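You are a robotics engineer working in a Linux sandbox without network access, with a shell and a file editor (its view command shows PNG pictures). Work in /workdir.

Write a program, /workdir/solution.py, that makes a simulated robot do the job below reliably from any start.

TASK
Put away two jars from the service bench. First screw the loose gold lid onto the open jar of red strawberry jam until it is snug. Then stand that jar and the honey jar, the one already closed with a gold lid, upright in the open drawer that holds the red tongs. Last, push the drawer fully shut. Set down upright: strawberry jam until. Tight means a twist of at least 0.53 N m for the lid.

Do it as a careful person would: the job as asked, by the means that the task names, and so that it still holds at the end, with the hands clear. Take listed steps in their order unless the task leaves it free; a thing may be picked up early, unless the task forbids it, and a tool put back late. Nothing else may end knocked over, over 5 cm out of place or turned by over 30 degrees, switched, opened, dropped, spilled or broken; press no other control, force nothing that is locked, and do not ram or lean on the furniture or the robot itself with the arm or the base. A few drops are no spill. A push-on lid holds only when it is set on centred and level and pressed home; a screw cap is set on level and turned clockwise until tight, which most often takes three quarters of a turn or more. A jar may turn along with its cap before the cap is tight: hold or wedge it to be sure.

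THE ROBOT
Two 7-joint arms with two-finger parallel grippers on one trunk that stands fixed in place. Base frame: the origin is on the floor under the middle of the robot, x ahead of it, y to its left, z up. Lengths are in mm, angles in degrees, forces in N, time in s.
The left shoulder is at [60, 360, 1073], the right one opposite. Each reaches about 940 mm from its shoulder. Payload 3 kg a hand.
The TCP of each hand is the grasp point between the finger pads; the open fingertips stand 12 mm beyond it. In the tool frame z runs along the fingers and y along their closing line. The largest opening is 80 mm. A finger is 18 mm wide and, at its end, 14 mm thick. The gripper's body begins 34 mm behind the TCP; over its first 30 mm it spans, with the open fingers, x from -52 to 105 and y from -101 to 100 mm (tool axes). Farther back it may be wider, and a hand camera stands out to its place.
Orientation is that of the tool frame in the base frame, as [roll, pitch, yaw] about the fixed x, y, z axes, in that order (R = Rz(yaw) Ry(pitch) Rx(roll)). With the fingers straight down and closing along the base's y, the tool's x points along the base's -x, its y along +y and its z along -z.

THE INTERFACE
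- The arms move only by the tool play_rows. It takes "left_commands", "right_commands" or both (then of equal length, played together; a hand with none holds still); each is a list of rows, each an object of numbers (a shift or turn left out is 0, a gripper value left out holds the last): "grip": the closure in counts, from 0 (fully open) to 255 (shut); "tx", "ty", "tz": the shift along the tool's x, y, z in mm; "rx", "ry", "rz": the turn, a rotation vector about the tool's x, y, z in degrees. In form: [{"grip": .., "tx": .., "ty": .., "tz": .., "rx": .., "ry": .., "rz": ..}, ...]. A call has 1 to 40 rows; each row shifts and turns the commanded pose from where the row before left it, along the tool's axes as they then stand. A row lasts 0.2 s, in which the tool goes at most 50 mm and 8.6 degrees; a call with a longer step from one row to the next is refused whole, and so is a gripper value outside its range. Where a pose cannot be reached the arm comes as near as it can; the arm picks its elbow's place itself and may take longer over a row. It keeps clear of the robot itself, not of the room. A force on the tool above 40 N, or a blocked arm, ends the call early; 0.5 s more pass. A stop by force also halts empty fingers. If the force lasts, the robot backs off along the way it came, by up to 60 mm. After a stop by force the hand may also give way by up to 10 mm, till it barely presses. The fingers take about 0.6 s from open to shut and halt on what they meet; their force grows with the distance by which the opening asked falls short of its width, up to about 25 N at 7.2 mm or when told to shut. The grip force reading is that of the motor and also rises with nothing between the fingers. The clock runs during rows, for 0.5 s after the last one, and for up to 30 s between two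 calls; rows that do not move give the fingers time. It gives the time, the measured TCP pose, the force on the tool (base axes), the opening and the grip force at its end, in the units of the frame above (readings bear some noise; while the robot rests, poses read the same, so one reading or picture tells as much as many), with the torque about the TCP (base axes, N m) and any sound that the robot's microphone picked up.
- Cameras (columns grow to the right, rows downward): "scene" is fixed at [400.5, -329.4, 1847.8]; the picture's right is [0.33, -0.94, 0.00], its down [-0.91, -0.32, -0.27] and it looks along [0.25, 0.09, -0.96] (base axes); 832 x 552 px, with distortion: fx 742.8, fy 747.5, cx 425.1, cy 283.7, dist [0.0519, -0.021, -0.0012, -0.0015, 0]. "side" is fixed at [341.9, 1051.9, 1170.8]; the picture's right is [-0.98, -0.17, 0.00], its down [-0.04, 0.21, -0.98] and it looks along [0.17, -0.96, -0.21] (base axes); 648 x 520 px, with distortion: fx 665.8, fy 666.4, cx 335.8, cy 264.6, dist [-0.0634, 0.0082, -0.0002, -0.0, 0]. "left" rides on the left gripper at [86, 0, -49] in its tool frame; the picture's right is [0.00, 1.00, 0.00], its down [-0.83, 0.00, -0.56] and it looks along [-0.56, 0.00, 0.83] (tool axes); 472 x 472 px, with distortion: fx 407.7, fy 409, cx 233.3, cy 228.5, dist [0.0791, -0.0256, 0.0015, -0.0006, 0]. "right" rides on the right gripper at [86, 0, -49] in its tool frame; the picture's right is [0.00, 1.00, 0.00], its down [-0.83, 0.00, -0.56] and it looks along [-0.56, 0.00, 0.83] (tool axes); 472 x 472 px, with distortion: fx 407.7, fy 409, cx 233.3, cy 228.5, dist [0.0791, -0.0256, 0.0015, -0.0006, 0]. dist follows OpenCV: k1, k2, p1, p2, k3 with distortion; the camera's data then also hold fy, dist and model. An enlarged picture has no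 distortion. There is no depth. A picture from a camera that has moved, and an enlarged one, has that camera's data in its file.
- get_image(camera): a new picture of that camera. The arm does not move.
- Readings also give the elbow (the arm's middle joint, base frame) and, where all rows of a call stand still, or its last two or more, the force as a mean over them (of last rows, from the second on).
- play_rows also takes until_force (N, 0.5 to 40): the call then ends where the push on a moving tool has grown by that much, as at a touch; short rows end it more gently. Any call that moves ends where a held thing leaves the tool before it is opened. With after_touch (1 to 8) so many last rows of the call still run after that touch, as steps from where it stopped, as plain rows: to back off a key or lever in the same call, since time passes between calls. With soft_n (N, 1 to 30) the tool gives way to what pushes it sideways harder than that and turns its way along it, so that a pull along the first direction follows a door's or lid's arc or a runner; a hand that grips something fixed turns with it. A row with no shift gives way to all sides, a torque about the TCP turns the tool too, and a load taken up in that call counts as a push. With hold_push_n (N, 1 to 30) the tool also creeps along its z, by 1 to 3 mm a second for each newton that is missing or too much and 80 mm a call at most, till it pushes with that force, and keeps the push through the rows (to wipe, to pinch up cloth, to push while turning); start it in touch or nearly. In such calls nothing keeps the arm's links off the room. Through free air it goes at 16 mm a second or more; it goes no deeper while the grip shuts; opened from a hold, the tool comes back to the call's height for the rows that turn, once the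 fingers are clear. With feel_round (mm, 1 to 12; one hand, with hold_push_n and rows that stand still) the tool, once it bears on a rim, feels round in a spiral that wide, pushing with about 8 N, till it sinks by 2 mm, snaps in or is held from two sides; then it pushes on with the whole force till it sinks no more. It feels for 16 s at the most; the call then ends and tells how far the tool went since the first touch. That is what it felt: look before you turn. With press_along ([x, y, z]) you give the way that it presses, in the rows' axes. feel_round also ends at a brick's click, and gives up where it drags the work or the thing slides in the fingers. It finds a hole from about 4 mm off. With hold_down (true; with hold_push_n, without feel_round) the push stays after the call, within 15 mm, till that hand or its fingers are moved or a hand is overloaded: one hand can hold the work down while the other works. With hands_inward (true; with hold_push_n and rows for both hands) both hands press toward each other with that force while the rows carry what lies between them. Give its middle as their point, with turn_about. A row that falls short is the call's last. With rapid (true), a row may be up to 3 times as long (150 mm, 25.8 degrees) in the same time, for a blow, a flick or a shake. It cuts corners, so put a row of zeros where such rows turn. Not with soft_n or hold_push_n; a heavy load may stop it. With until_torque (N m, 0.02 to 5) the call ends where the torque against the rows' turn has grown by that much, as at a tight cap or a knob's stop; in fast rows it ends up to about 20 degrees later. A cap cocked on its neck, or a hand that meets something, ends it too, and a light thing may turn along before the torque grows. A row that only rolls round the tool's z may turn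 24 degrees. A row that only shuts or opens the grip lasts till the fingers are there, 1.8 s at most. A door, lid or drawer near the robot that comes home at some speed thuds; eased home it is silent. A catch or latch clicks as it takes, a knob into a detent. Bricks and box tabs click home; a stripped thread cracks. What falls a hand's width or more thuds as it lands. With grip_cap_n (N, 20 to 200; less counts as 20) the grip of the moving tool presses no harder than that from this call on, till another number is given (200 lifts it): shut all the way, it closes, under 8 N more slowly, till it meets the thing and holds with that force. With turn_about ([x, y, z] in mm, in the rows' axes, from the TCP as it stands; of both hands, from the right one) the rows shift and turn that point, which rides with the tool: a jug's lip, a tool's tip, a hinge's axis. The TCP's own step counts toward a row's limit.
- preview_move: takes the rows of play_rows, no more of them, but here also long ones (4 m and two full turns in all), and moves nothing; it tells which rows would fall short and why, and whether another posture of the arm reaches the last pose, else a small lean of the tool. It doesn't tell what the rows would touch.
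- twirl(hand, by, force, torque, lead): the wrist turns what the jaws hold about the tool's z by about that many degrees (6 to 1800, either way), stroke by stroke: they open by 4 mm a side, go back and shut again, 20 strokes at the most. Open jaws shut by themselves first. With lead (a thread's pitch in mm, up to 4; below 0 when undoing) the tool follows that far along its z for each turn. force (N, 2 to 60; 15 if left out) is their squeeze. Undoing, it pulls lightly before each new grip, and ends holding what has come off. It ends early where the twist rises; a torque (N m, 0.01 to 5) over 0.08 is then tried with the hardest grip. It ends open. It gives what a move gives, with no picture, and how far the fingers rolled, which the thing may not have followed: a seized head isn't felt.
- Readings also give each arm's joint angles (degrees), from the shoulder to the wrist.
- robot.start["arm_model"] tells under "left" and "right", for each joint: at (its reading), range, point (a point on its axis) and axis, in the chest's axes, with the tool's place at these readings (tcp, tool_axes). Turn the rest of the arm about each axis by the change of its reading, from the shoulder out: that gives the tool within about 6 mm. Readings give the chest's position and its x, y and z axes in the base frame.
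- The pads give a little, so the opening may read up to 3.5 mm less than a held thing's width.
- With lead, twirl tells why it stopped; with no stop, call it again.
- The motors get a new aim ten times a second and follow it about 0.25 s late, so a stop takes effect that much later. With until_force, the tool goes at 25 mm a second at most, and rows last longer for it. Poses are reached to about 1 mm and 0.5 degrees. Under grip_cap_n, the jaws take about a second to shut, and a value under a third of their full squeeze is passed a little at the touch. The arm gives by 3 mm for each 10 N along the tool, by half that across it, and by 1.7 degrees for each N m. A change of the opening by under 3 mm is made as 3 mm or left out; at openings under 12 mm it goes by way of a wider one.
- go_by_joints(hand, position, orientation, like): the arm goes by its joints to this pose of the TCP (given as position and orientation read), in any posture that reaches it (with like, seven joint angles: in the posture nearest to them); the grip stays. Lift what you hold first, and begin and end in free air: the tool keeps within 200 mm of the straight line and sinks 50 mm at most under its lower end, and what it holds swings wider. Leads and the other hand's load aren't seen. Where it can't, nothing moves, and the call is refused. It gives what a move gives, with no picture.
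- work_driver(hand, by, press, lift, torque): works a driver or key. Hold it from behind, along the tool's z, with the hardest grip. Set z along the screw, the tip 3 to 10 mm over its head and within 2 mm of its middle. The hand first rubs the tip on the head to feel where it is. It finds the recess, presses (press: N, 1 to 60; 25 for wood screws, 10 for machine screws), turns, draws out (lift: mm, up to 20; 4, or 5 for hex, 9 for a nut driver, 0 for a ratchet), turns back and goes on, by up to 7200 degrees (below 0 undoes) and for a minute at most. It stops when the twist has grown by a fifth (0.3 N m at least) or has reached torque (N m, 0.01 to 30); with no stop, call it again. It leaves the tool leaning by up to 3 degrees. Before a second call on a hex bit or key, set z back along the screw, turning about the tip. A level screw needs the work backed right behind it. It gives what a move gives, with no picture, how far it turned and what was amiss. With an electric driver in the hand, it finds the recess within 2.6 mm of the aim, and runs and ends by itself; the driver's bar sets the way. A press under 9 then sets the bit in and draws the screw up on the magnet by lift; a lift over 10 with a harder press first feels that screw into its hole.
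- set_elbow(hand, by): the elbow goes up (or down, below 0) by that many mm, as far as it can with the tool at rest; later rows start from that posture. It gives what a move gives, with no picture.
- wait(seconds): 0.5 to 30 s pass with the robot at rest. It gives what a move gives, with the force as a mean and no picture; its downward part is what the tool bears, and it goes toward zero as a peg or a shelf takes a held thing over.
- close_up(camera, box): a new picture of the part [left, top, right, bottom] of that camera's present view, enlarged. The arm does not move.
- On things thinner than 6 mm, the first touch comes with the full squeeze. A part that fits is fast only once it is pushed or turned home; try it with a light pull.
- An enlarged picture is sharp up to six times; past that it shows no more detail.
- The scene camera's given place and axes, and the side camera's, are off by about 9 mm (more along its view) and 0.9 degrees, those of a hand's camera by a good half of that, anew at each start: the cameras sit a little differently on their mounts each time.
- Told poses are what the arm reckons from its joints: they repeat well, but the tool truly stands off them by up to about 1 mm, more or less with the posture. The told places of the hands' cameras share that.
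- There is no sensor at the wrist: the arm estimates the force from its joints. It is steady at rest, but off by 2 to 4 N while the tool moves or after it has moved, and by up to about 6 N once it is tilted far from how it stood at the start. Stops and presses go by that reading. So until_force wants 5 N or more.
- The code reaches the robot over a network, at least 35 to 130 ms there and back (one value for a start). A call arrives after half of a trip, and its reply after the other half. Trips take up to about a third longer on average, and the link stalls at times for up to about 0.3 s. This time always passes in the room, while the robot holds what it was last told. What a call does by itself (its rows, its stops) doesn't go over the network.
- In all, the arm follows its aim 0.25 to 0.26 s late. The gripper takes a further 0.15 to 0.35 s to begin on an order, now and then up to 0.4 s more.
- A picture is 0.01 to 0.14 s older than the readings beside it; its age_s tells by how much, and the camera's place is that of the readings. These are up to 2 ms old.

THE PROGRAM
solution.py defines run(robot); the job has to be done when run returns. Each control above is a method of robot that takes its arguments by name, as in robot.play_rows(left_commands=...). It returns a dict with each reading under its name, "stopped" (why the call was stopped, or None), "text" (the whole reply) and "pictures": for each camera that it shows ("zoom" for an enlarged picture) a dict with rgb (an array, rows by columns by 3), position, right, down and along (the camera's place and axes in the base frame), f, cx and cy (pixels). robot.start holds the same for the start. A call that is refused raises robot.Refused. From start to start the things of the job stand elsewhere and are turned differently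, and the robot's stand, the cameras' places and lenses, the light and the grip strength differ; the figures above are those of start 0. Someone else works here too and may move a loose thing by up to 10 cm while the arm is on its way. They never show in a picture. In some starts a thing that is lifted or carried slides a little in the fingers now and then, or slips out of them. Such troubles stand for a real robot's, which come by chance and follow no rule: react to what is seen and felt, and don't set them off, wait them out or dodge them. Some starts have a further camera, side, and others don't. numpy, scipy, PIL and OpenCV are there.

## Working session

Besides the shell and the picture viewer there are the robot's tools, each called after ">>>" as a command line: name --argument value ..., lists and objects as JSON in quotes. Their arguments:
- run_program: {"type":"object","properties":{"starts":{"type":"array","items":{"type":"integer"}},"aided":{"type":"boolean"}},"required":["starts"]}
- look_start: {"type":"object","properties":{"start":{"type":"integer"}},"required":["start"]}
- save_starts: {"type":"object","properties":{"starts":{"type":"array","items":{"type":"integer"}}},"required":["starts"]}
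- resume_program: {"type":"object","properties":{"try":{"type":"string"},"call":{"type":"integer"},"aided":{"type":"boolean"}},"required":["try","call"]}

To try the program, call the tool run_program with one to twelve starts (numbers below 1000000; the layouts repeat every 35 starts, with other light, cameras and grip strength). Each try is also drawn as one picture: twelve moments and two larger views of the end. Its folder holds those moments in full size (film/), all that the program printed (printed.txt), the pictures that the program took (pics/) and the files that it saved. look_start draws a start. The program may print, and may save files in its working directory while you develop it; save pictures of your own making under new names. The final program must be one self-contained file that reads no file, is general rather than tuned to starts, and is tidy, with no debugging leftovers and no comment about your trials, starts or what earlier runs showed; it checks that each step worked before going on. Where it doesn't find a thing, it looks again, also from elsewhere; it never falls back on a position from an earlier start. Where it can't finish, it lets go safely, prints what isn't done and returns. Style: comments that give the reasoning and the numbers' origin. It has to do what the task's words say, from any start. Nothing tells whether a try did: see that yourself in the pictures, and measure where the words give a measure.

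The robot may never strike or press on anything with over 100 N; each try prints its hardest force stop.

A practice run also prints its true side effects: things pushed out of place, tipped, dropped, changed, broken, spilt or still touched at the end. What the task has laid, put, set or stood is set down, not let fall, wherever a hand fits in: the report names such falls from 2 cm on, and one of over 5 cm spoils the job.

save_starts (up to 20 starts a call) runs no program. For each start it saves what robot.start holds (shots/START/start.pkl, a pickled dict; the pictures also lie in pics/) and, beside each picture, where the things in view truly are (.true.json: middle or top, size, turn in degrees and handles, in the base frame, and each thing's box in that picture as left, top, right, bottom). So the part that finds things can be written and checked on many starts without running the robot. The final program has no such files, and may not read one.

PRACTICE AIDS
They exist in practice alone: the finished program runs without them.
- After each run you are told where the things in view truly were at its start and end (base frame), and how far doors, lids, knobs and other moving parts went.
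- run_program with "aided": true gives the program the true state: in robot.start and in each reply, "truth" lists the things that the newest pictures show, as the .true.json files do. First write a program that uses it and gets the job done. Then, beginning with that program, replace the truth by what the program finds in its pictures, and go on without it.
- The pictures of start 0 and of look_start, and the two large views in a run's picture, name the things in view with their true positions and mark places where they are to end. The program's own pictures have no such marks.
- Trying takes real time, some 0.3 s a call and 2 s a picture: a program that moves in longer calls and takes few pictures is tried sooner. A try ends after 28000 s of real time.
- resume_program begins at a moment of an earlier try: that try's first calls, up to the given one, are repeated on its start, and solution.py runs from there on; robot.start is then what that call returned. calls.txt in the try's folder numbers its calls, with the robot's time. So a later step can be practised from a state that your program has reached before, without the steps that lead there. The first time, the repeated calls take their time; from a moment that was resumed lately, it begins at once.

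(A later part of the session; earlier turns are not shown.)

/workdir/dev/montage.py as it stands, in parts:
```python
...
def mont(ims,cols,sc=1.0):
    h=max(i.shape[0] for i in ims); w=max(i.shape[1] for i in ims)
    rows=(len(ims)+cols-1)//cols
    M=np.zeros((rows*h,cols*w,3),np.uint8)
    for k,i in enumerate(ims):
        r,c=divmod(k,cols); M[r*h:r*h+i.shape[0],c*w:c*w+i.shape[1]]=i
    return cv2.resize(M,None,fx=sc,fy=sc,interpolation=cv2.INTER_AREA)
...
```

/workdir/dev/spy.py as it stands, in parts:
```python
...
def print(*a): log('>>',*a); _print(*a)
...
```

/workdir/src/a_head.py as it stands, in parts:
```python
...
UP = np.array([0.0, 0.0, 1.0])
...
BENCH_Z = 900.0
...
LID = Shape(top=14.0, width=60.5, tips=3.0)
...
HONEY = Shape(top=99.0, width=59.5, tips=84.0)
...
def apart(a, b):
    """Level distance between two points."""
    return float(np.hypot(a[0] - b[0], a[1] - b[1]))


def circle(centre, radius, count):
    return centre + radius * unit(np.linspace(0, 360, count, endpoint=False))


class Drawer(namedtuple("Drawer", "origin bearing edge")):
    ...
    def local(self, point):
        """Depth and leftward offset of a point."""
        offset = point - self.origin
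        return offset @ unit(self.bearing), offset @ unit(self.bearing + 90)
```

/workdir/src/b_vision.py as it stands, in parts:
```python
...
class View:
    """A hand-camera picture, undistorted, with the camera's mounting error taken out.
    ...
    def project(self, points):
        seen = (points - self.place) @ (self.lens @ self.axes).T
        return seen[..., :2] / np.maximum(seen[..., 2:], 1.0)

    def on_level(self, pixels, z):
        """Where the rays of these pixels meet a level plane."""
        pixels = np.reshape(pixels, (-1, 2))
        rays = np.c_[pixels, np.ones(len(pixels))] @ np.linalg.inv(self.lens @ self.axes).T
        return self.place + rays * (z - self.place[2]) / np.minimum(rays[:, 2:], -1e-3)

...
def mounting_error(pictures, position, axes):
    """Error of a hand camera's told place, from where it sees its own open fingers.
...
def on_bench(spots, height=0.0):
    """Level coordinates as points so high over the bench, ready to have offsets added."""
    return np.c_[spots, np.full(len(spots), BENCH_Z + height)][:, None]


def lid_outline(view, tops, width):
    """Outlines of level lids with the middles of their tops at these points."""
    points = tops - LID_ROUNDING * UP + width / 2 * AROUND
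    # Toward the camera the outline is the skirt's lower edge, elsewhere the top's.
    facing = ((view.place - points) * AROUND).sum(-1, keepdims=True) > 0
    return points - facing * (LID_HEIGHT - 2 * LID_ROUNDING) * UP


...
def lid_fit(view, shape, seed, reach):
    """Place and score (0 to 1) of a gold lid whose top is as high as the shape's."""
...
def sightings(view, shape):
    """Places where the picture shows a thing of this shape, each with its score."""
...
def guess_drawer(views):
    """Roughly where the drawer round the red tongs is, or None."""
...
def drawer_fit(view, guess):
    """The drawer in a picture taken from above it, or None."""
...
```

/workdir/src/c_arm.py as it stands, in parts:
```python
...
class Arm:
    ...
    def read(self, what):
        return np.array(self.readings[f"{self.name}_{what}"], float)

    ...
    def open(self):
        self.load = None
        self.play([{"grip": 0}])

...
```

>>> run_program --starts '[1013,1014,1015,1016,1017,1018,1019,1020,1021,1022,1023,1024]'

```text
start 1013: the program ran to its end; ended at 215 s after 99 calls; force stops 0; side effects: none; picture: runs/037_start1013/film.png
truly, at the start (base frame, mm): strawberry jam jar middle [824.0, -284.0, 951.0], turned 147.0 degrees; second left service bench drawer inside top [801.0, 77.0, 610.0], turned -90.0 degrees; honey jar middle [743.0, 299.0, 948.0], turned -80.0 degrees; second left service bench drawer middle [729.0, 77.0, 626.0], slid to 240.0 (shut 0.0, open 655.0); lid middle [743.0, 299.0, 992.0], turned -80.0 degrees; lid middle [730.0, 43.0, 907.0], turned -90.0 degrees; toast rack middle [965.0, 273.0, 960.0], turned -90.0 degrees
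truly, at the end (base frame, mm): strawberry jam jar middle [766.0, 16.0, 661.0], turned -156.0 degrees; honey jar middle [769.0, 214.0, 658.0], turned -75.0 degrees; second left service bench drawer middle [969.0, 77.0, 626.0], slid to -0.0 (shut 0.0, open 655.0)
truly, parts that move: second left service bench drawer slides from 0 (shut) to 655 (open) mm: 240 at the start, -0 to 240 on the way, -0 at the end; toaster browning dial turns from 0 (shut) to 250 (open) degrees: 100 at the start, 100 to 100 on the way, 100 at the end; top left service bench drawer slides from 0 (shut) to 655 (open) mm: 0 at the start, 0 to 0 on the way, 0 at the end; toaster cancel button slides from 0 (shut) to 2 (open) mm: -0 at the start, -0 to -0 on the way, -0 at the end; sandwich press switch turns from -7 (shut) to 7 (open) degrees: -7 at the start, -7 to -7 on the way, -7 at the end; sandwich press lid turns from 0 (shut) to 100 (open) degrees: -0 at the start, -0 to -0 on the way, -0 at the end; left service bench cupboard door turns from 0 (shut) to 94 (open) degrees: 0 at the start, 0 to 0 on the way, 0 at the end; third left service bench drawer slides from 0 (shut) to 655 (open) mm: 0 at the start, 0 to 0 on the way, 0 at the end
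The lid is tight: it took a twist of 0.72 N m.

start 1014: the program ran to its end; ended at 240 s after 110 calls; force stops 0; side effects: none; picture: runs/037_start1014/film.png
truly, at the start (base frame, mm): strawberry jam jar middle [877.0, -194.0, 951.0], turned 120.0 degrees; second left service bench drawer inside top [851.0, 77.0, 610.0], turned -90.0 degrees; honey jar middle [812.0, 282.0, 948.0], turned -139.0 degrees; second left service bench drawer middle [779.0, 77.0, 626.0], slid to 240.0 (shut 0.0, open 655.0); lid middle [812.0, 282.0, 992.0], turned -139.0 degrees; lid middle [780.0, -134.0, 907.0], turned -90.0 degrees
truly, at the end (base frame, mm): strawberry jam jar middle [817.0, 21.0, 661.0], turned 173.0 degrees; honey jar middle [816.0, 227.0, 658.0], turned -131.0 degrees; second left service bench drawer middle [1019.0, 77.0, 626.0], slid to -0.0 (shut 0.0, open 655.0)
truly, parts that move: second left service bench drawer slides from 0 (shut) to 655 (open) mm: 240 at the start, -0 to 240 on the way, -0 at the end; sandwich press switch turns from -7 (shut) to 7 (open) degrees: -7 at the start, -7 to -7 on the way, -7 at the end; sandwich press lid turns from 0 (shut) to 100 (open) degrees: -0 at the start, -0 to -0 on the way, -0 at the end; top left service bench drawer slides from 0 (shut) to 655 (open) mm: 0 at the start, 0 to 0 on the way, 0 at the end; toaster browning dial turns from 0 (shut) to 250 (open) degrees: 100 at the start, 100 to 100 on the way, 100 at the end; toaster cancel button slides from 0 (shut) to 2 (open) mm: -0 at the start, -0 to -0 on the way, -0 at the end; toaster lever slides from 0 (shut) to 76 (open) mm: -0 at the start, -0 to -0 on the way, -0 at the end; third left service bench drawer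 slides from 0 (shut) to 655 (open) mm: 0 at the start, 0 to 0 on the way, 0 at the end
The lid is tight: it took a twist of 0.83 N m.

start 1015: the program ran to its end; ended at 213 s after 99 calls; force stops 0; side effects: none; picture: runs/037_start1015/film.png
truly, at the start (base frame, mm): strawberry jam jar middle [802.0, -372.0, 951.0], turned 33.0 degrees; second left service bench drawer inside top [751.0, -223.0, 610.0], turned -90.0 degrees; honey jar middle [710.0, -122.0, 948.0], turned -142.0 degrees; second left service bench drawer middle [679.0, -223.0, 626.0], slid to 240.0 (shut 0.0, open 655.0); lid middle [710.0, -122.0, 992.0], turned -142.0 degrees; lid middle [680.0, -297.0, 907.0], turned -90.0 degrees; toast rack middle [915.0, -67.0, 960.0], turned -90.0 degrees
truly, at the end (base frame, mm): strawberry jam jar middle [718.0, -283.0, 661.0], turned 97.0 degrees; honey jar middle [718.0, -164.0, 658.0], turned -162.0 degrees; second left service bench drawer middle [919.0, -223.0, 626.0], slid to -0.0 (shut 0.0, open 655.0)
truly, parts that move: second left service bench drawer slides from 0 (shut) to 655 (open) mm: 240 at the start, -0 to 240 on the way, -0 at the end; top left service bench drawer slides from 0 (shut) to 655 (open) mm: 0 at the start, 0 to 0 on the way, 0 at the end; toaster browning dial turns from 0 (shut) to 250 (open) degrees: 100 at the start, 100 to 100 on the way, 100 at the end; toaster cancel button slides from 0 (shut) to 2 (open) mm: -0 at the start, -0 to -0 on the way, -0 at the end; sandwich press switch turns from -7 (shut) to 7 (open) degrees: -7 at the start, -7 to -7 on the way, -7 at the end; sandwich press lid turns from 0 (shut) to 100 (open) degrees: -0 at the start, -0 to -0 on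 the way, -0 at the end; toaster lever slides from 0 (shut) to 76 (open) mm: -0 at the start, -0 to -0 on the way, -0 at the end; third left service bench drawer slides from 0 (shut) to 655 (open) mm: 0 at the start, 0 to 0 on the way, 0 at the end
The lid is tight: it took a twist of 0.96 N m.

start 1016: the program ran to its end; ended at 210 s after 97 calls; force stops 0; side effects: none; picture: runs/037_start1016/film.png
truly, at the start (base frame, mm): strawberry jam jar middle [690.0, -199.0, 951.0], turned -80.0 degrees; honey jar middle [712.0, 185.0, 948.0], turned -131.0 degrees; second left service bench drawer middle [679.0, 77.0, 626.0], slid to 240.0 (shut 0.0, open 655.0); lid middle [712.0, 185.0, 992.0], turned -131.0 degrees; lid middle [615.0, -60.0, 907.0], turned -90.0 degrees; toast rack middle [850.0, 170.0, 960.0], turned -90.0 degrees
truly, at the end (base frame, mm): strawberry jam jar middle [721.0, 20.0, 661.0], turned -29.0 degrees; honey jar middle [720.0, 221.0, 658.0], turned -116.0 degrees; second left service bench drawer middle [919.0, 77.0, 626.0], slid to -0.0 (shut 0.0, open 655.0)
truly, parts that move: second left service bench drawer slides from 0 (shut) to 655 (open) mm: 240 at the start, -0 to 240 on the way, -0 at the end; top left service bench drawer slides from 0 (shut) to 655 (open) mm: 0 at the start, 0 to 0 on the way, 0 at the end; sandwich press switch turns from -7 (shut) to 7 (open) degrees: -7 at the start, -7 to -7 on the way, -7 at the end; sandwich press lid turns from 0 (shut) to 100 (open) degrees: -0 at the start, -0 to -0 on the way, -0 at the end; toaster browning dial turns from 0 (shut) to 250 (open) degrees: 100 at the start, 100 to 100 on the way, 100 at the end; toaster cancel button slides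 from 0 (shut) to 2 (open) mm: -0 at the start, -0 to -0 on the way, -0 at the end; toaster lever slides from 0 (shut) to 76 (open) mm: -0 at the start, -0 to -0 on the way, -0 at the end; left service bench cupboard door turns from 0 (shut) to 94 (open) degrees: 0 at the start, 0 to 0 on the way, 0 at the end
The lid is tight: it took a twist of 0.84 N m.

start 1017: the program ran to its end; ended at 249 s after 118 calls; force stops 0; side effects: none; picture: runs/037_start1017/film.png
truly, at the start (base frame, mm): strawberry jam jar middle [728.0, -232.0, 951.0], turned -11.0 degrees; second left service bench drawer inside top [701.0, 227.0, 610.0], turned -90.0 degrees; honey jar middle [827.0, 4.0, 948.0], turned 11.0 degrees; second left service bench drawer middle [629.0, 227.0, 626.0], slid to 240.0 (shut 0.0, open 655.0); lid middle [630.0, -33.0, 907.0], turned -90.0 degrees; lid middle [827.0, 4.0, 992.0], turned 11.0 degrees; toast rack middle [865.0, 197.0, 960.0], turned -90.0 degrees
truly, at the end (base frame, mm): strawberry jam jar middle [665.0, 169.0, 661.0], turned 45.0 degrees; honey jar middle [665.0, 359.0, 658.0], turned 45.0 degrees; second left service bench drawer middle [869.0, 227.0, 626.0], slid to -0.0 (shut 0.0, open 655.0)
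truly, parts that move: second left service bench drawer slides from 0 (shut) to 655 (open) mm: 240 at the start, -0 to 240 on the way, -0 at the end; sandwich press switch turns from -7 (shut) to 7 (open) degrees: -7 at the start, -7 to -7 on the way, -7 at the end; sandwich press lid turns from 0 (shut) to 100 (open) degrees: -0 at the start, -0 to -0 on the way, -0 at the end; top left service bench drawer slides from 0 (shut) to 655 (open) mm: 0 at the start, 0 to 0 on the way, 0 at the end; toaster browning dial turns from 0 (shut) to 250 (open) degrees: 100 at the start, 100 to 100 on the way, 100 at the end; toaster cancel button slides from 0 (shut) to 2 (open) mm: -0 at the start, -0 to -0 on the way, -0 at the end; toaster lever slides from 0 (shut) to 76 (open) mm: -0 at the start, -0 to -0 on the way, -0 at the end; left service bench cupboard door turns from 0 (shut) to 94 (open) degrees: 0 at the start, 0 to 0 on the way, 0 at the end
The lid is tight: it took a twist of 0.85 N m.

start 1018: the program ran to its end; ended at 331 s after 164 calls; force stops 0; side effects: none; picture: runs/037_start1018/film.png
truly, at the start (base frame, mm): strawberry jam jar middle [813.0, -149.0, 951.0], turned -128.0 degrees; second left service bench drawer inside top [751.0, 77.0, 610.0], turned -90.0 degrees; honey jar middle [641.0, 77.0, 948.0], turned -76.0 degrees; second left service bench drawer middle [679.0, 77.0, 626.0], slid to 240.0 (shut 0.0, open 655.0); lid middle [641.0, 77.0, 992.0], turned -76.0 degrees; lid middle [680.0, -10.0, 907.0], turned -90.0 degrees; sandwich press switch middle [999.0, -280.0, 928.0], turned to -7.0 degrees (shut -7.0, open 7.0)
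truly, at the end (base frame, mm): strawberry jam jar middle [719.0, 13.0, 661.0], turned -71.0 degrees; honey jar middle [719.0, 215.0, 658.0], turned -52.0 degrees; second left service bench drawer middle [919.0, 77.0, 626.0], slid to -0.0 (shut 0.0, open 655.0)
truly, parts that move: second left service bench drawer slides from 0 (shut) to 655 (open) mm: 240 at the start, -0 to 240 on the way, -0 at the end; sandwich press switch turns from -7 (shut) to 7 (open) degrees: -7 at the start, -7 to -7 on the way, -7 at the end; sandwich press lid turns from 0 (shut) to 100 (open) degrees: -0 at the start, -0 to -0 on the way, -0 at the end; toaster browning dial turns from 0 (shut) to 250 (open) degrees: 100 at the start, 100 to 100 on the way, 100 at the end; top left service bench drawer slides from 0 (shut) to 655 (open) mm: 0 at the start, 0 to 0 on the way, 0 at the end; toaster cancel button slides from 0 (shut) to 2 (open) mm: -0 at the start, -0 to -0 on the way, -0 at the end; left service bench cupboard door turns from 0 (shut) to 94 (open) degrees: 0 at the start, 0 to 0 on the way, 0 at the end; third left service bench drawer slides from 0 (shut) to 655 (open) mm: 0 at the start, 0 to 0 on the way, 0 at the end
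Trying again: the jam jar slipped out of the right hand.
The lid is tight: it took a twist of 0.83 N m.
Trying again: the honey jar slipped out of the left hand.

start 1019: the program ran to its end; ended at 395 s after 264 calls; force stops 0; side effects: none; picture: runs/037_start1019/film.png
truly, at the start (base frame, mm): strawberry jam jar middle [755.0, -687.0, 951.0], turned -149.0 degrees; second left service bench drawer inside top [798.0, -618.0, 610.0], turned -135.0 degrees; honey jar middle [977.0, -492.0, 948.0], turned -81.0 degrees; second left service bench drawer middle [747.0, -567.0, 626.0], slid to 240.0 (shut 0.0, open 655.0)
truly, at the end (base frame, mm): strawberry jam jar middle [550.0, -464.0, 661.0], turned -93.0 degrees; second left service bench drawer inside top [798.0, -618.0, 610.0], turned -135.0 degrees; honey jar middle [977.0, -492.0, 948.0], turned -81.0 degrees; second left service bench drawer middle [747.0, -567.0, 626.0], slid to 240.0 (shut 0.0, open 655.0)
truly, parts that move: second left service bench drawer slides from 0 (shut) to 655 (open) mm: 240 at the start, 240 to 240 on the way, 240 at the end; toaster browning dial turns from 0 (shut) to 250 (open) degrees: 100 at the start, 100 to 100 on the way, 100 at the end; top left service bench drawer slides from 0 (shut) to 655 (open) mm: 0 at the start, 0 to 0 on the way, 0 at the end; toaster cancel button slides from 0 (shut) to 2 (open) mm: -0 at the start, -0 to -0 on the way, -0 at the end; sandwich press switch turns from -7 (shut) to 7 (open) degrees: -7 at the start, -7 to -7 on the way, -7 at the end; sandwich press lid turns from 0 (shut) to 100 (open) degrees: -0 at the start, -0 to -0 on the way, -0 at the end; toaster lever slides from 0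 (shut) to 76 (open) mm: -0 at the start, -0 to -0 on the way, -0 at the end
Trying again: the honey jar was not seen.
Trying again: the honey jar was not seen.
The lid is tight: it took a twist of 0.95 N m.
Trying again: the honey jar stands awkwardly.
Trying again: the honey jar was not seen.
Trying again: the honey jar was not seen.
Trying again: the honey jar stands awkwardly.
Trying again: the honey jar was not seen.
Trying again: the honey jar was not seen.
Trying again: the honey jar was not seen.
Trying again: the honey jar was not seen.
Trying again: the honey jar was not seen.
Trying again: the honey jar was not seen.
Not done: stand the honey jar in the drawer; push the drawer shut.

start 1020: the program ran to its end; ended at 236 s after 116 calls; force stops 0; side effects: none; picture: runs/037_start1020/film.png
truly, at the start (base frame, mm): strawberry jam jar middle [863.0, -101.0, 951.0], turned -35.0 degrees; second left service bench drawer inside top [751.0, 77.0, 610.0], turned -90.0 degrees; honey jar middle [685.0, 205.0, 948.0], turned 67.0 degrees; second left service bench drawer middle [679.0, 77.0, 626.0], slid to 240.0 (shut 0.0, open 655.0); lid middle [685.0, 205.0, 992.0], turned 67.0 degrees; lid middle [640.0, -60.0, 907.0], turned -90.0 degrees; toast rack middle [875.0, 170.0, 960.0], turned -90.0 degrees
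truly, at the end (base frame, mm): strawberry jam jar middle [717.0, 14.0, 661.0], turned 13.0 degrees; honey jar middle [716.0, 214.0, 658.0], turned 80.0 degrees; second left service bench drawer middle [919.0, 77.0, 626.0], slid to -0.0 (shut 0.0, open 655.0)
truly, parts that move: second left service bench drawer slides from 0 (shut) to 655 (open) mm: 240 at the start, -0 to 240 on the way, -0 at the end; sandwich press lid turns from 0 (shut) to 100 (open) degrees: -0 at the start, -0 to -0 on the way, -0 at the end; sandwich press switch turns from -7 (shut) to 7 (open) degrees: -7 at the start, -7 to -7 on the way, -7 at the end; toaster browning dial turns from 0 (shut) to 250 (open) degrees: 100 at the start, 100 to 100 on the way, 100 at the end; top left service bench drawer slides from 0 (shut) to 655 (open) mm: 0 at the start, 0 to 0 on the way, 0 at the end; toaster cancel button slides from 0 (shut) to 2 (open) mm: -0 at the start, -0 to -0 on the way, -0 at the end; toaster lever slides from 0 (shut) to 76 (open) mm: -0 at the start, -0 to -0 on the way, -0 at the end; left service bench cupboard door turns from 0 (shut) to 94 (open) degrees: 0 at the start, 0 to 0 on the way, 0 at the end
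The lid is tight: it took a twist of 0.81 N m.

start 1021: the program ran to its end; ended at 247 s after 114 calls; force stops 0; side effects: none; picture: runs/037_start1021/film.png
truly, at the start (base frame, mm): strawberry jam jar middle [941.0, -164.0, 951.0], turned 134.0 degrees; honey jar middle [694.0, 121.0, 948.0], turned 161.0 degrees; second left service bench drawer middle [729.0, -73.0, 626.0], slid to 240.0 (shut 0.0, open 655.0); lid middle [694.0, 121.0, 992.0], turned 161.0 degrees; lid middle [730.0, -123.0, 907.0], turned -90.0 degrees; toast rack middle [965.0, 107.0, 960.0], turned -90.0 degrees
truly, at the end (base frame, mm): strawberry jam jar middle [767.0, -130.0, 661.0], turned -141.0 degrees; honey jar middle [766.0, 70.0, 658.0], turned -178.0 degrees; second left service bench drawer middle [969.0, -73.0, 626.0], slid to -0.0 (shut 0.0, open 655.0)
truly, parts that move: second left service bench drawer slides from 0 (shut) to 655 (open) mm: 240 at the start, -0 to 240 on the way, -0 at the end; toaster browning dial turns from 0 (shut) to 250 (open) degrees: 100 at the start, 100 to 100 on the way, 100 at the end; sandwich press lid turns from 0 (shut) to 100 (open) degrees: -0 at the start, -0 to -0 on the way, -0 at the end; toaster lever slides from 0 (shut) to 76 (open) mm: -0 at the start, -0 to -0 on the way, -0 at the end; toaster cancel button slides from 0 (shut) to 2 (open) mm: -0 at the start, -0 to -0 on the way, -0 at the end; sandwich press switch turns from -7 (shut) to 7 (open) degrees: -7 at the start, -7 to -7 on the way, -7 at the end; top left service bench drawer slides from 0 (shut) to 655 (open) mm: 0 at the start, 0 to 0 on the way, 0 at the end; third left service bench drawer slides from 0 (shut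) to 655 (open) mm: 0 at the start, 0 to 0 on the way, 0 at the end
The lid is tight: it took a twist of 0.90 N m.

start 1022: the program ran to its end; ended at 257 s after 118 calls; force stops 0; side effects: none; picture: runs/037_start1022/film.png
truly, at the start (base frame, mm): strawberry jam jar middle [735.0, -204.0, 951.0], turned 174.0 degrees; second left service bench drawer inside top [651.0, 77.0, 610.0], turned -90.0 degrees; honey jar middle [541.0, 31.0, 948.0], turned -152.0 degrees; second left service bench drawer middle [579.0, 77.0, 626.0], slid to 240.0 (shut 0.0, open 655.0); toast rack middle [758.0, 170.0, 960.0], turned -90.0 degrees; lid middle [541.0, 31.0, 992.0], turned -152.0 degrees; lid middle [523.0, -60.0, 907.0], turned -90.0 degrees; toaster cancel button middle [925.0, 200.0, 938.0], slid to -0.0 (shut 0.0, open 2.0); toaster browning dial middle [922.0, 140.0, 938.0], turned to 100.0 degrees (shut 0.0, open 250.0); toaster lever middle [1031.0, 170.0, 1026.0], slid to -0.0 (shut 0.0, open 76.0)
truly, at the end (base frame, mm): strawberry jam jar middle [613.0, 20.0, 661.0], turned -126.0 degrees; honey jar middle [612.0, 220.0, 658.0], turned -127.0 degrees; second left service bench drawer middle [819.0, 77.0, 626.0], slid to -0.0 (shut 0.0, open 655.0)
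truly, parts that move: second left service bench drawer slides from 0 (shut) to 655 (open) mm: 240 at the start, -0 to 240 on the way, -0 at the end; toaster cancel button slides from 0 (shut) to 2 (open) mm: -0 at the start, -0 to -0 on the way, -0 at the end; toaster browning dial turns from 0 (shut) to 250 (open) degrees: 100 at the start, 100 to 100 on the way, 100 at the end; toaster lever slides from 0 (shut) to 76 (open) mm: -0 at the start, -0 to -0 on the way, -0 at the end; top left service bench drawer slides from 0 (shut) to 655 (open) mm: 0 at the start, 0 to 0 on the way, 0 at the end; sandwich press switch turns from -7 (shut) to 7 (open) degrees: -7 at the start, -7 to -7 on the way, -7 at the end; sandwich press lid turns from 0 (shut) to 100 (open) degrees: -0 at the start, -0 to -0 on the way, -0 at the end; third left service bench drawer slides from 0 (shut) to 655 (open) mm: 0 at the start, 0 to 0 on the way, 0 at the end
The lid is tight: it took a twist of 0.76 N m.

start 1023: the program ran to its end; ended at 223 s after 100 calls; force stops 0; side effects: none; picture: runs/037_start1023/film.png
truly, at the start (base frame, mm): strawberry jam jar middle [751.0, -354.0, 951.0], turned -169.0 degrees; second left service bench drawer inside top [751.0, 77.0, 610.0], turned -90.0 degrees; honey jar middle [668.0, 297.0, 948.0], turned 153.0 degrees; second left service bench drawer middle [679.0, 77.0, 626.0], slid to 240.0 (shut 0.0, open 655.0); lid middle [668.0, 297.0, 992.0], turned 153.0 degrees; lid middle [735.0, -60.0, 907.0], turned -90.0 degrees; slice of bread middle [947.0, -460.0, 929.0]; sandwich press switch middle [999.0, -280.0, 928.0], turned to -7.0 degrees (shut -7.0, open 7.0)
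truly, at the end (base frame, mm): strawberry jam jar middle [723.0, 10.0, 661.0], turned -83.0 degrees; honey jar middle [726.0, 210.0, 658.0], turned 159.0 degrees; second left service bench drawer middle [919.0, 77.0, 626.0], slid to -0.0 (shut 0.0, open 655.0)
truly, parts that move: second left service bench drawer slides from 0 (shut) to 655 (open) mm: 240 at the start, -0 to 240 on the way, -0 at the end; sandwich press switch turns from -7 (shut) to 7 (open) degrees: -7 at the start, -7 to -7 on the way, -7 at the end; top left service bench drawer slides from 0 (shut) to 655 (open) mm: 0 at the start, 0 to 0 on the way, 0 at the end; toaster browning dial turns from 0 (shut) to 250 (open) degrees: 100 at the start, 100 to 100 on the way, 100 at the end; sandwich press lid turns from 0 (shut) to 100 (open) degrees: -0 at the start, -0 to -0 on the way, -0 at the end; toaster cancel button slides from 0 (shut) to 2 (open) mm: -0 at the start, -0 to -0 on the way, -0 at the end; third left service bench drawer slides from 0 (shut) to 655 (open) mm: 0 at the start, 0 to 0 on the way, 0 at the end
The lid is tight: it took a twist of 0.92 N m.

start 1024: the program ran to its end; ended at 242 s after 112 calls; force stops 0; side effects: none; picture: runs/037_start1024/film.png
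truly, at the start (base frame, mm): strawberry jam jar middle [669.0, -233.0, 951.0], turned -177.0 degrees; honey jar middle [849.0, 100.0, 948.0], turned -3.0 degrees; second left service bench drawer middle [679.0, 277.0, 626.0], slid to 240.0 (shut 0.0, open 655.0); lid middle [680.0, -3.0, 907.0], turned -90.0 degrees; lid middle [849.0, 100.0, 992.0], turned -3.0 degrees; toast rack middle [915.0, 227.0, 960.0], turned -90.0 degrees
truly, at the end (base frame, mm): strawberry jam jar middle [720.0, 218.0, 661.0], turned -123.0 degrees; honey jar middle [721.0, 358.0, 658.0], turned 15.0 degrees; second left service bench drawer middle [919.0, 277.0, 626.0], slid to -0.0 (shut 0.0, open 655.0)
truly, parts that move: second left service bench drawer slides from 0 (shut) to 655 (open) mm: 240 at the start, -0 to 240 on the way, -0 at the end; sandwich press switch turns from -7 (shut) to 7 (open) degrees: -7 at the start, -7 to -7 on the way, -7 at the end; sandwich press lid turns from 0 (shut) to 100 (open) degrees: -0 at the start, -0 to -0 on the way, -0 at the end; top left service bench drawer slides from 0 (shut) to 655 (open) mm: 0 at the start, 0 to 0 on the way, 0 at the end; left service bench cupboard door turns from 0 (shut) to 94 (open) degrees: 0 at the start, 0 to 0 on the way, 0 at the end; toaster browning dial turns from 0 (shut) to 250 (open) degrees: 100 at the start, 100 to 100 on the way, 100 at the end; toaster lever slides from 0 (shut) to 76 (open) mm: -0 at the start, -0 to -0 on the way, -0 at the end; third left service bench drawer slides from 0 (shut) to 655 (open) mm: 0 at the start, 0 to 0 on the way, 0 at the end
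The lid is tight: it took a twist of 0.84 N m.
```

View /workdir/runs/037_start1019/film.png

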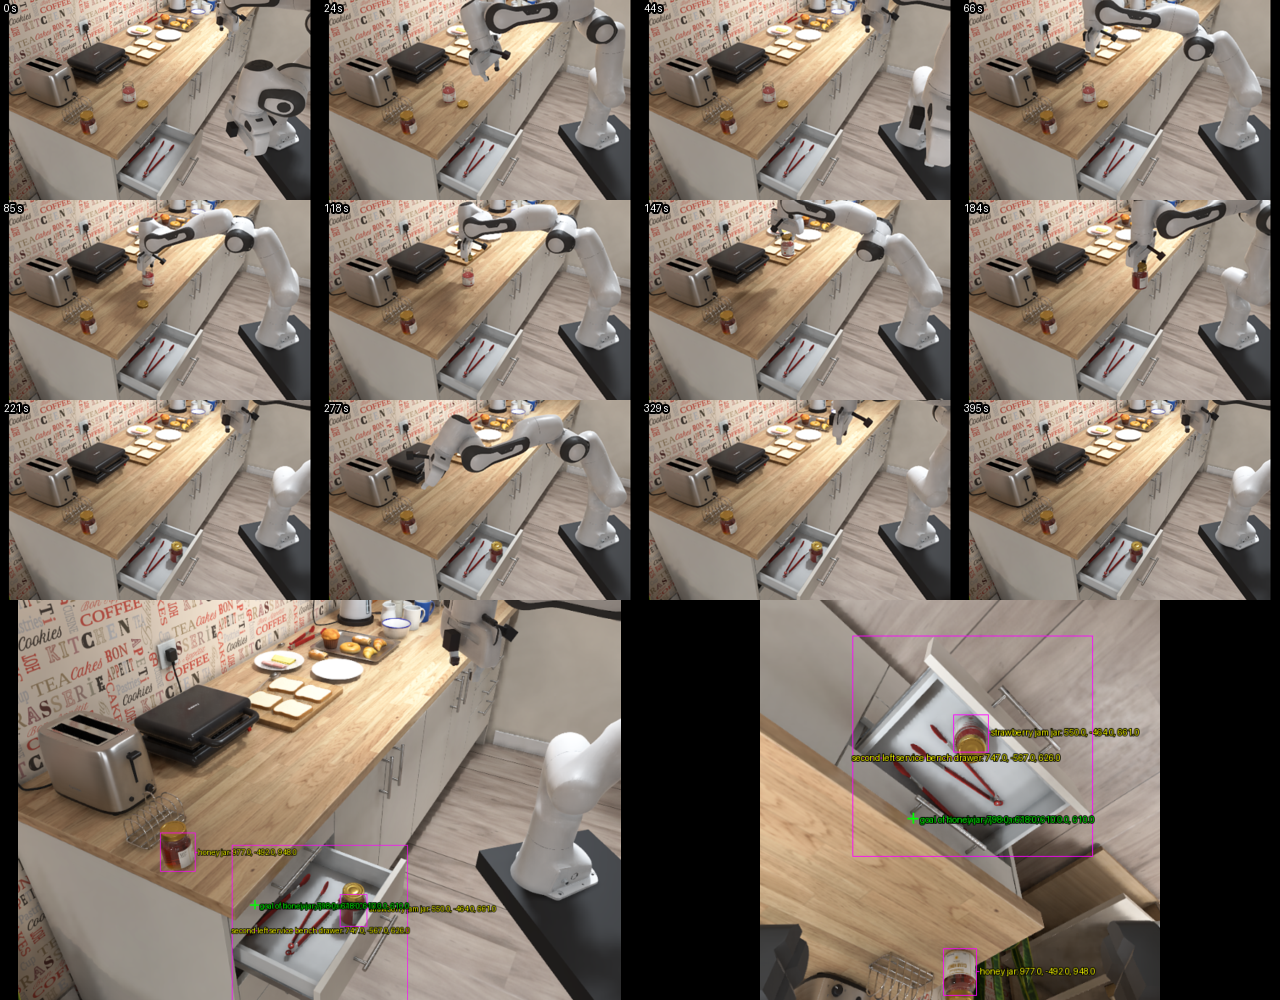

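```bash
cd /workdir && ls runs/037_start1019/pics/*.png | sed 's/.*\///' | tr '\n' ' '; cat runs/037_start1019/pics/006_right.json | head -c 900; cat dev/montage.py; ls -d runs/*_start{4,39,74,109} 2>/dev/null
```

```text
000_left.png 000_right.png 000_scene.png 000_side.png 006_right.png 008_right.png 011_right.png 014_left.png 017_left.png 019_left.png 024_right.png 029_right.png 031_right.png 033_right.png 037_left.png 039_left.png 042_left.png 046_right.png 048_right.png 050_right.png 054_left.png 056_left.png 059_left.png 065_right.png 082_right.png 085_right.png 092_right.png 094_right.png 097_right.png 137_right.png 143_right.png 145_right.png 147_right.png 150_right.png 155_right.png 157_right.png 159_right.png 162_left.png 165_left.png 167_left.png 170_right.png 172_right.png 174_right.png 178_left.png 180_left.png 182_left.png 185_right.png 188_right.png 190_right.png 193_left.png 195_left.png 197_left.png 203_right.png 205_right.png 207_right.png 210_right.png 215_right.png 217_right.png 219_right.png 222_left.png 224_left.png 226_left.png 230_right.png 232_right.png 234_right.png 237_left.png 239_left.png 241_left.png 245_right.png 247_right.png 249_right.png 252_left.png 254_left.png 256_left.png 259_right.png 262_right.png 264_right.png 267_left.png 269_left.png 271_left.png 274_right.png 276_right.png 279_right.png 282_left.png 284_left.png 286_left.png 289_right.png 291_right.png 294_right.png 297_left.png 299_left.png 301_left.png {"position": [349.5, -249.4, 1388.7], "right": [0.5734, 0.8193, -0.0042], "down": [0.6792, -0.4724, 0.5617], "along": [0.4582, -0.3249, -0.8273], "f": 407.7, "cx": 233.3, "cy": 228.5, "fy": 409.0, "dist": [0.0791, -0.0256, 0.0015, -0.0006, 0], "model": "radial", "age_s": 0.05}import pickle,cv2,numpy as np,sys
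def mont(ims,cols,sc=1.0):
    h=max(i.shape[0] for i in ims); w=max(i.shape[1] for i in ims)
    rows=(len(ims)+cols-1)//cols
    M=np.zeros((rows*h,cols*w,3),np.uint8)
    for k,i in enumerate(ims):
        r,c=divmod(k,cols); M[r*h:r*h+i.shape[0],c*w:c*w+i.shape[1]]=i
    return cv2.resize(M,None,fx=sc,fy=sc,interpolation=cv2.INTER_AREA)
if __name__=='__main__':
    for j,rg in enumerate([range(0,6),range(6,12),range(12,20)]):
        ims=[]
        for n in rg:
            s=pickle.load(open(f'shots/{n}/start.pkl','rb'))
            im=s['pictures']['scene']['rgb'][:,:,::-1].copy()
            cv2.putText(im,str(n),(10,30),0,1,(0,255,255),2)
            ims.append(im)
        cv2.imwrite(f'dev/m{j}.png',mont(ims,2 if j<2 else 3,0.9 if j<2 else 0.75))
runs/005_start4
runs/006_start4
runs/009_start4
runs/010_start4
runs/013_start74
runs/023_start109
```

```bash
cd /workdir && sed -n '/^def tongs_points/,$p' src/b_vision.py; cat > dev/off.py <<'EOF'
import json,glob,sys,numpy as np,cv2
src=''.join(open(f'/workdir/src/{n}').read() for n in('a_head.py','b_vision.py','c_arm.py','d_bench.py'))
exec(src)
def load(run):
    P=[]
    for f in sorted(glob.glob(run+'/pics/*.png')):
        n=f.split('/')[-1][:-4]
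        if n.startswith('000'): continue
        p=json.load(open(f[:-4]+'.json')); p['rgb']=cv2.imread(f)[...,::-1].copy(); p['position']=np.array(p['position']); p['name']=n; p['cam']=n.split('_')[1]
        P.append(p)
    E={}
    for cam in('left','right'):
        sh=[p for p in P if p['cam']==cam][:3]; p=sh[-1]
        A=np.array([[0,1,0],[-0.829,0,-0.559],[-0.559,0,0.829]])   # camera axes in the tool frame
        axes=np.array([p['right'],p['down'],p['along']]).T@A
        E[cam]=mounting_error(sh,p['position']-axes@[86,0,-49],axes)
    return P,E
EOF
cat > dev/v11.py <<'EOF'
exec(open('dev/off.py').read())
P,E=load('runs/037_start1019'); print(E)
V=[View(p,E[p['cam']]) for p in P]
d=drawer_fit(V[6],guess_drawer(V[:6])); print(d, d.local(np.array([977,-492,900.])))
t=np.array([977,-492,999.])
ims=[]
for p,v in list(zip(P,V))[:40]:
    px=v.project(t)
    s=[(q[:2].round(),round(sc,2),np.round(d.local(q))) for q,sc in sightings(v,HONEY) if apart(q,t)<150]
    if (px>0).all() and (px<472).all():
        print(p['name'],px.round(),int(np.linalg.norm(v.place-t)),s)
        im=cv2.undistort(p['rgb'],v.lens,np.array(p['dist'])); c=np.clip(px.astype(int),50,421)
        ims.append(cv2.resize(im[c[1]-50:c[1]+50,c[0]-50:c[0]+50],None,fx=3,fy=3,interpolation=cv2.INTER_CUBIC))
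from montage import mont
cv2.imwrite('dev/a.png',mont(ims,6)[...,::-1])
EOF
python3 dev/v11.py; grep -h -o 'hon\[[^]]*\]' runs/010_start4/log.txt runs/023_start109/log.txt | head -5
```

```text
def tongs_points(view):
    """Thin red streaks in the picture, as points on the drawer's floor."""
    mask = np.uint8(view.red > 0.3)
    broad = cv2.dilate(cv2.morphologyEx(mask, cv2.MORPH_OPEN, np.ones((13, 13))), np.ones((15, 15)))
    pixels = np.argwhere(mask > broad)[:, ::-1]
    return view.on_level(pixels, FLOOR_Z + 10)


def bench_edge(views):
    """The worktop's front edge, where wood meets the greyer floor and cabinets, as the
    bearing of its inward normal and its distance from the robot."""
    along = np.linspace(-700, 700, 71)[:, None]

    def score(lines, margin):
        inward, left = unit(lines[:, 0])[:, None], unit(lines[:, 0] + 90)[:, None]
        points = lines[:, 1, None, None] * inward + along * left
        total = 0
        for view in views:
            # From in front, the worktop's face hides its top edge's background.
            in_front = (inward @ view.place)[..., None] < lines[:, 1, None, None]
            edge = points + np.where(in_front, SLAB_Z, BENCH_Z) * UP
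            total += np.clip(view.step(view.yellow, edge, margin * inward), -0.2, 0.2).mean(-1)
        return total

    line, _ = search(lambda c: score(c, 25), (0, 600), (72, 320), (3, 20))
    return search(lambda c: score(c, 6), line, (4, 30), (0.5, 4), 2)[0]


def guess_drawer(views):
    """Roughly where the drawer round the red tongs is, or None."""
    bearing, distance = bench_edge(views)
    inward = unit(bearing)
    tongs = np.concatenate([tongs_points(view) for view in views])
    # The drawer stands out some 200 mm from the worktop, and the tongs lie near that edge.
    tongs = tongs[np.abs(tongs @ inward - distance + 100) < 150]
    if len(tongs) < 100:
        return None
    origin = at_height(np.median(tongs, axis=0), 0) - 170 * inward
    return Drawer(origin, bearing, distance - origin @ inward)


def drawer_fit(view, guess):
    """The drawer in a picture taken from above it, or None."""
    # Edges as (depth, left, height) at both ends, points on each, and their outward side.
    lines = [([(depth, -PANEL_HALF, PANEL_Z), (depth, PANEL_HALF, PANEL_Z)], 16, (way, 0))
             for depth, way in ((0, -1), (PANEL_DEPTH, 1))]
    for side in (-1, 1):
        lines += [([(0, side * PANEL_HALF, PANEL_Z), (PANEL_DEPTH, side * PANEL_HALF, PANEL_Z)],
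                   3, (0, side))]
        lines += [([(WALL_DEPTH, side * half, WALL_Z), (170, side * half, WALL_Z)],
                   6, (0, side * way)) for half, way in ((INNER_HALF, -1), (OUTER_HALF, 1))]
    points = np.concatenate([polyline(ends, count) for ends, count, _ in lines])
    outward = np.concatenate([np.tile([*way, 0], (count, 1)) for _, count, way in lines])

    def score(poses, margin):
        # The tops of panel and walls face the lamps, so they outshine what lies beside them.
        turns = Rotation.from_euler("z", -poses[:, 2:], degrees=True).as_matrix()
        placed = points @ turns + (poses * [1, 1, 0])[:, None]
        brighter = view.step(view.light, placed, -margin * outward @ turns)
        return np.clip(brighter, -0.1, 0.25).mean(-1)

    pose = (*guess.origin[:2], guess.bearing)
    pose, _ = search(lambda c: score(c, 4), pose, (130, 130, 2), (4, 4, 1))
    pose, fit = search(lambda c: score(c, 2), pose, (4, 4, 1), (1, 1, 0.25), 2)
    if fit < 0.12:      # half of what full contrast all round would give
        return None
    origin = at_height(pose, 0)
    return Drawer(origin, pose[2], guess.edge - guess.local(origin)[0])
{'left': array([ 0.25,  3.6 , -8.  ,  0.3 ]), 'right': array([ 1.15, -0.65,  3.7 ,  0.5 ])}
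Drawer(origin=array([ 533.88178039, -358.81272602,    0.        ]), bearing=np.float64(-45.375), edge=np.float64(193.87397608683145)) (np.float64(406.0664432514349), np.float64(221.8167039870733))
006_right [331. 420.] 774 []
008_right [119. 419.] 774 []
029_right [239. 417.] 747 []
031_right [ 28. 383.] 736 []
046_right [383. 376.] 696 []
048_right [188. 397.] 703 []
143_right [365.  77.] 165 [(array([ 979., -494.]), 0.6, array([409., 222.]))]
145_right [210.  78.] 157 [(array([ 979., -493.]), 0.58, array([408., 222.]))]
150_right [229. 251.] 147 [(array([ 979., -493.]), 0.97, array([408., 223.]))]
155_right [332. 420.] 774 []
157_right [119. 420.] 774 []
170_right [238. 415.] 747 []
172_right [ 29. 382.] 736 []
hon[977, -492, 948]
hon[977, -492, 973]
hon[813, -438, 973]
hon[813, -437, 963]
hon[814, -437, 948]
```

View /workdir/dev/a.png

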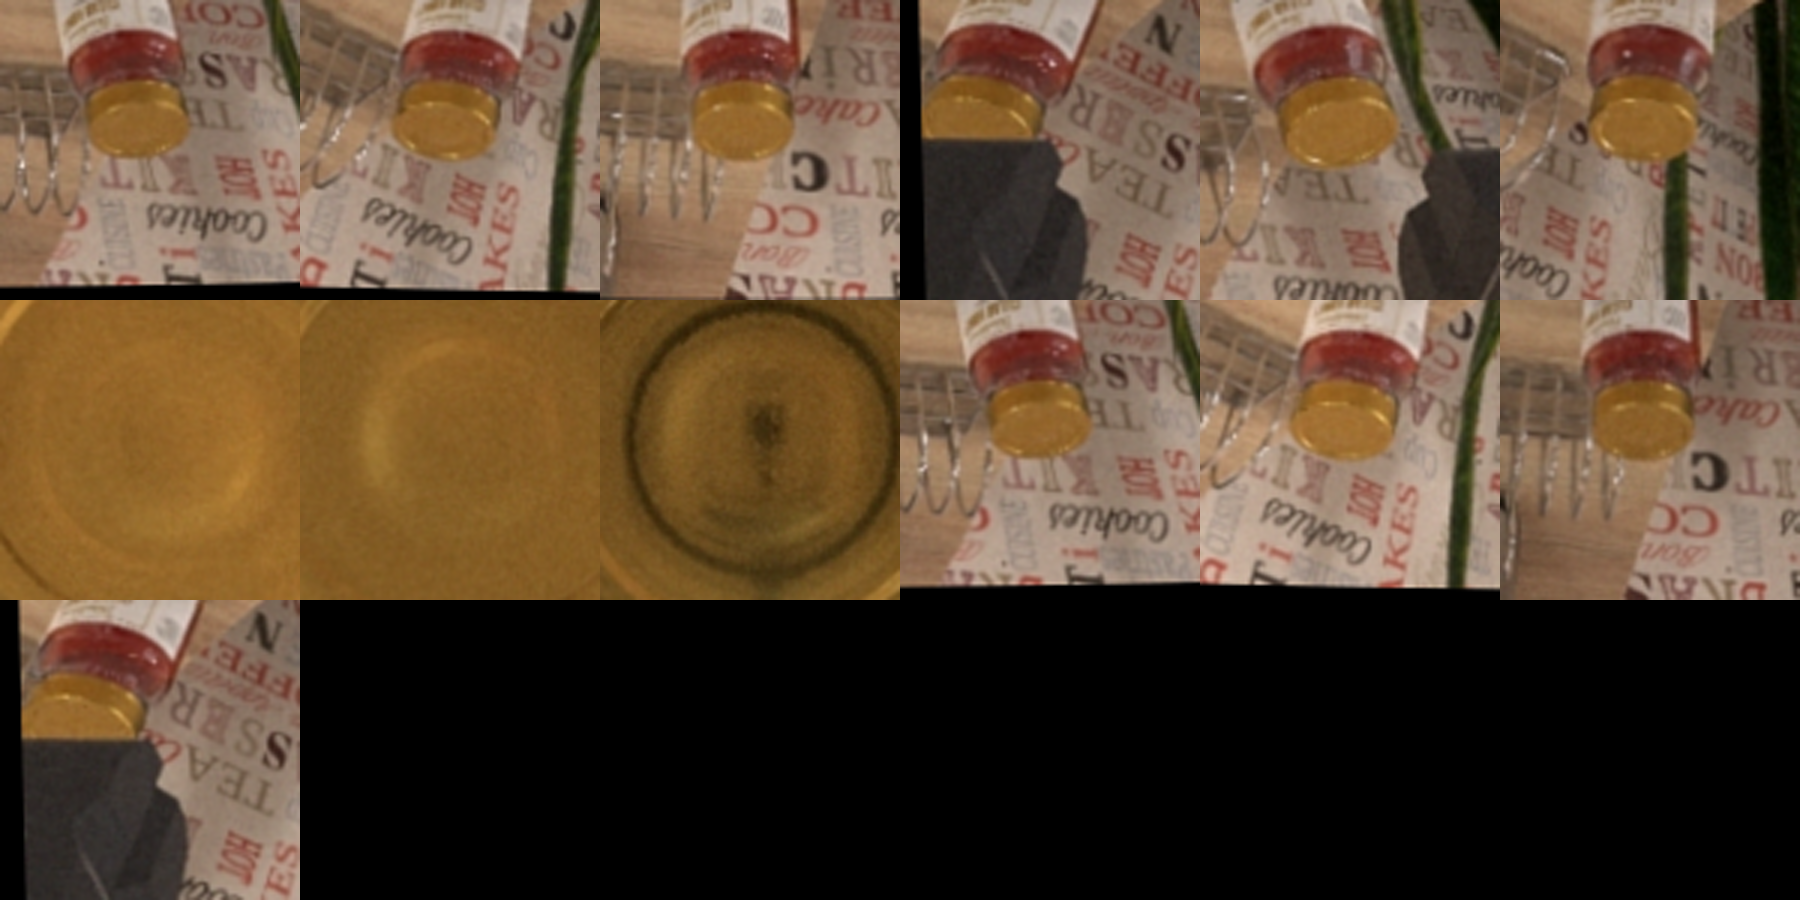

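```bash
cd /workdir && cat > dev/v12.py <<'EOF'
exec(open('dev/off.py').read())
P,E=load('runs/037_start1019')
t=np.array([977,-492,999.]); ims=[]
for p in P[:24]:
    v=View(p,E[p['cam']]); px=v.project(t)
    if not((px>0).all() and (px<472).all()): continue
    place,score=lid_fit(v,HONEY,t,36)
    seed=v.on_level(v.project(place+HONEY.top*UP),BENCH_Z+LID.top)[0]
    rp,rs=lid_fit(v,LID,seed,8)
    c=v.project(place+99*UP).astype(int)
    print(p['name'],place[:2].round(),round(score,2),'rival',rp[:2].round(),round(rs,2),'yellow',v.yellow[c[1],c[0]].round(2),'all',[(q[:2].round(),round(s,2)) for q,s in sightings(v,HONEY)],[(q[:2].round(),round(s,2)) for q,s in sightings(v,LID)])
    c=np.clip(c,40,431); g=np.uint8(np.nan_to_num(v.gold)*255)[...,None].repeat(3,2)
    im=cv2.resize(g[c[1]-40:c[1]+40,c[0]-40:c[0]+40],None,fx=4,fy=4,interpolation=cv2.INTER_NEAREST)
    for pl,sh,col in((place,HONEY,(0,255,0)),(rp,LID,(255,0,0))):
        for q in v.project(lid_outline(v,on_bench([pl[:2]],sh.top),sh.width))[0]: cv2.circle(im,tuple(int(x) for x in (q-c+40.5)*4),1,col,-1)
    ims.append(im)
from montage import mont
cv2.imwrite('dev/a.png',mont(ims,6)[...,::-1])
EOF
python3 dev/v12.py
```

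```text
006_right [ 954. -487.] 0.17 rival [1086. -537.] 0.47 yellow 0.72 all [] [(array([ 682., -616.]), 0.52), (array([1086., -537.]), 0.47)]
008_right [ 955. -494.] 0.17 rival [1091. -534.] 0.43 yellow 0.72 all [] [(array([1091., -534.]), 0.42)]
029_right [ 956. -485.] 0.2 rival [1068. -560.] 0.43 yellow 0.77 all [] [(array([ 683., -615.]), 0.56), (array([1068., -560.]), 0.43)]
031_right [ 938. -481.] 0.15 rival [1057. -554.] 0.11 yellow 0.76 all [] []
046_right [ 958. -492.] 0.23 rival [1077. -514.] 0.42 yellow 0.77 all [] [(array([ 684., -617.]), 0.59), (array([1077., -514.]), 0.42)]
048_right [ 958. -495.] 0.25 rival [1078. -510.] 0.44 yellow 0.77 all [] [(array([ 684., -622.]), 0.74), (array([1078., -510.]), 0.44)]
```

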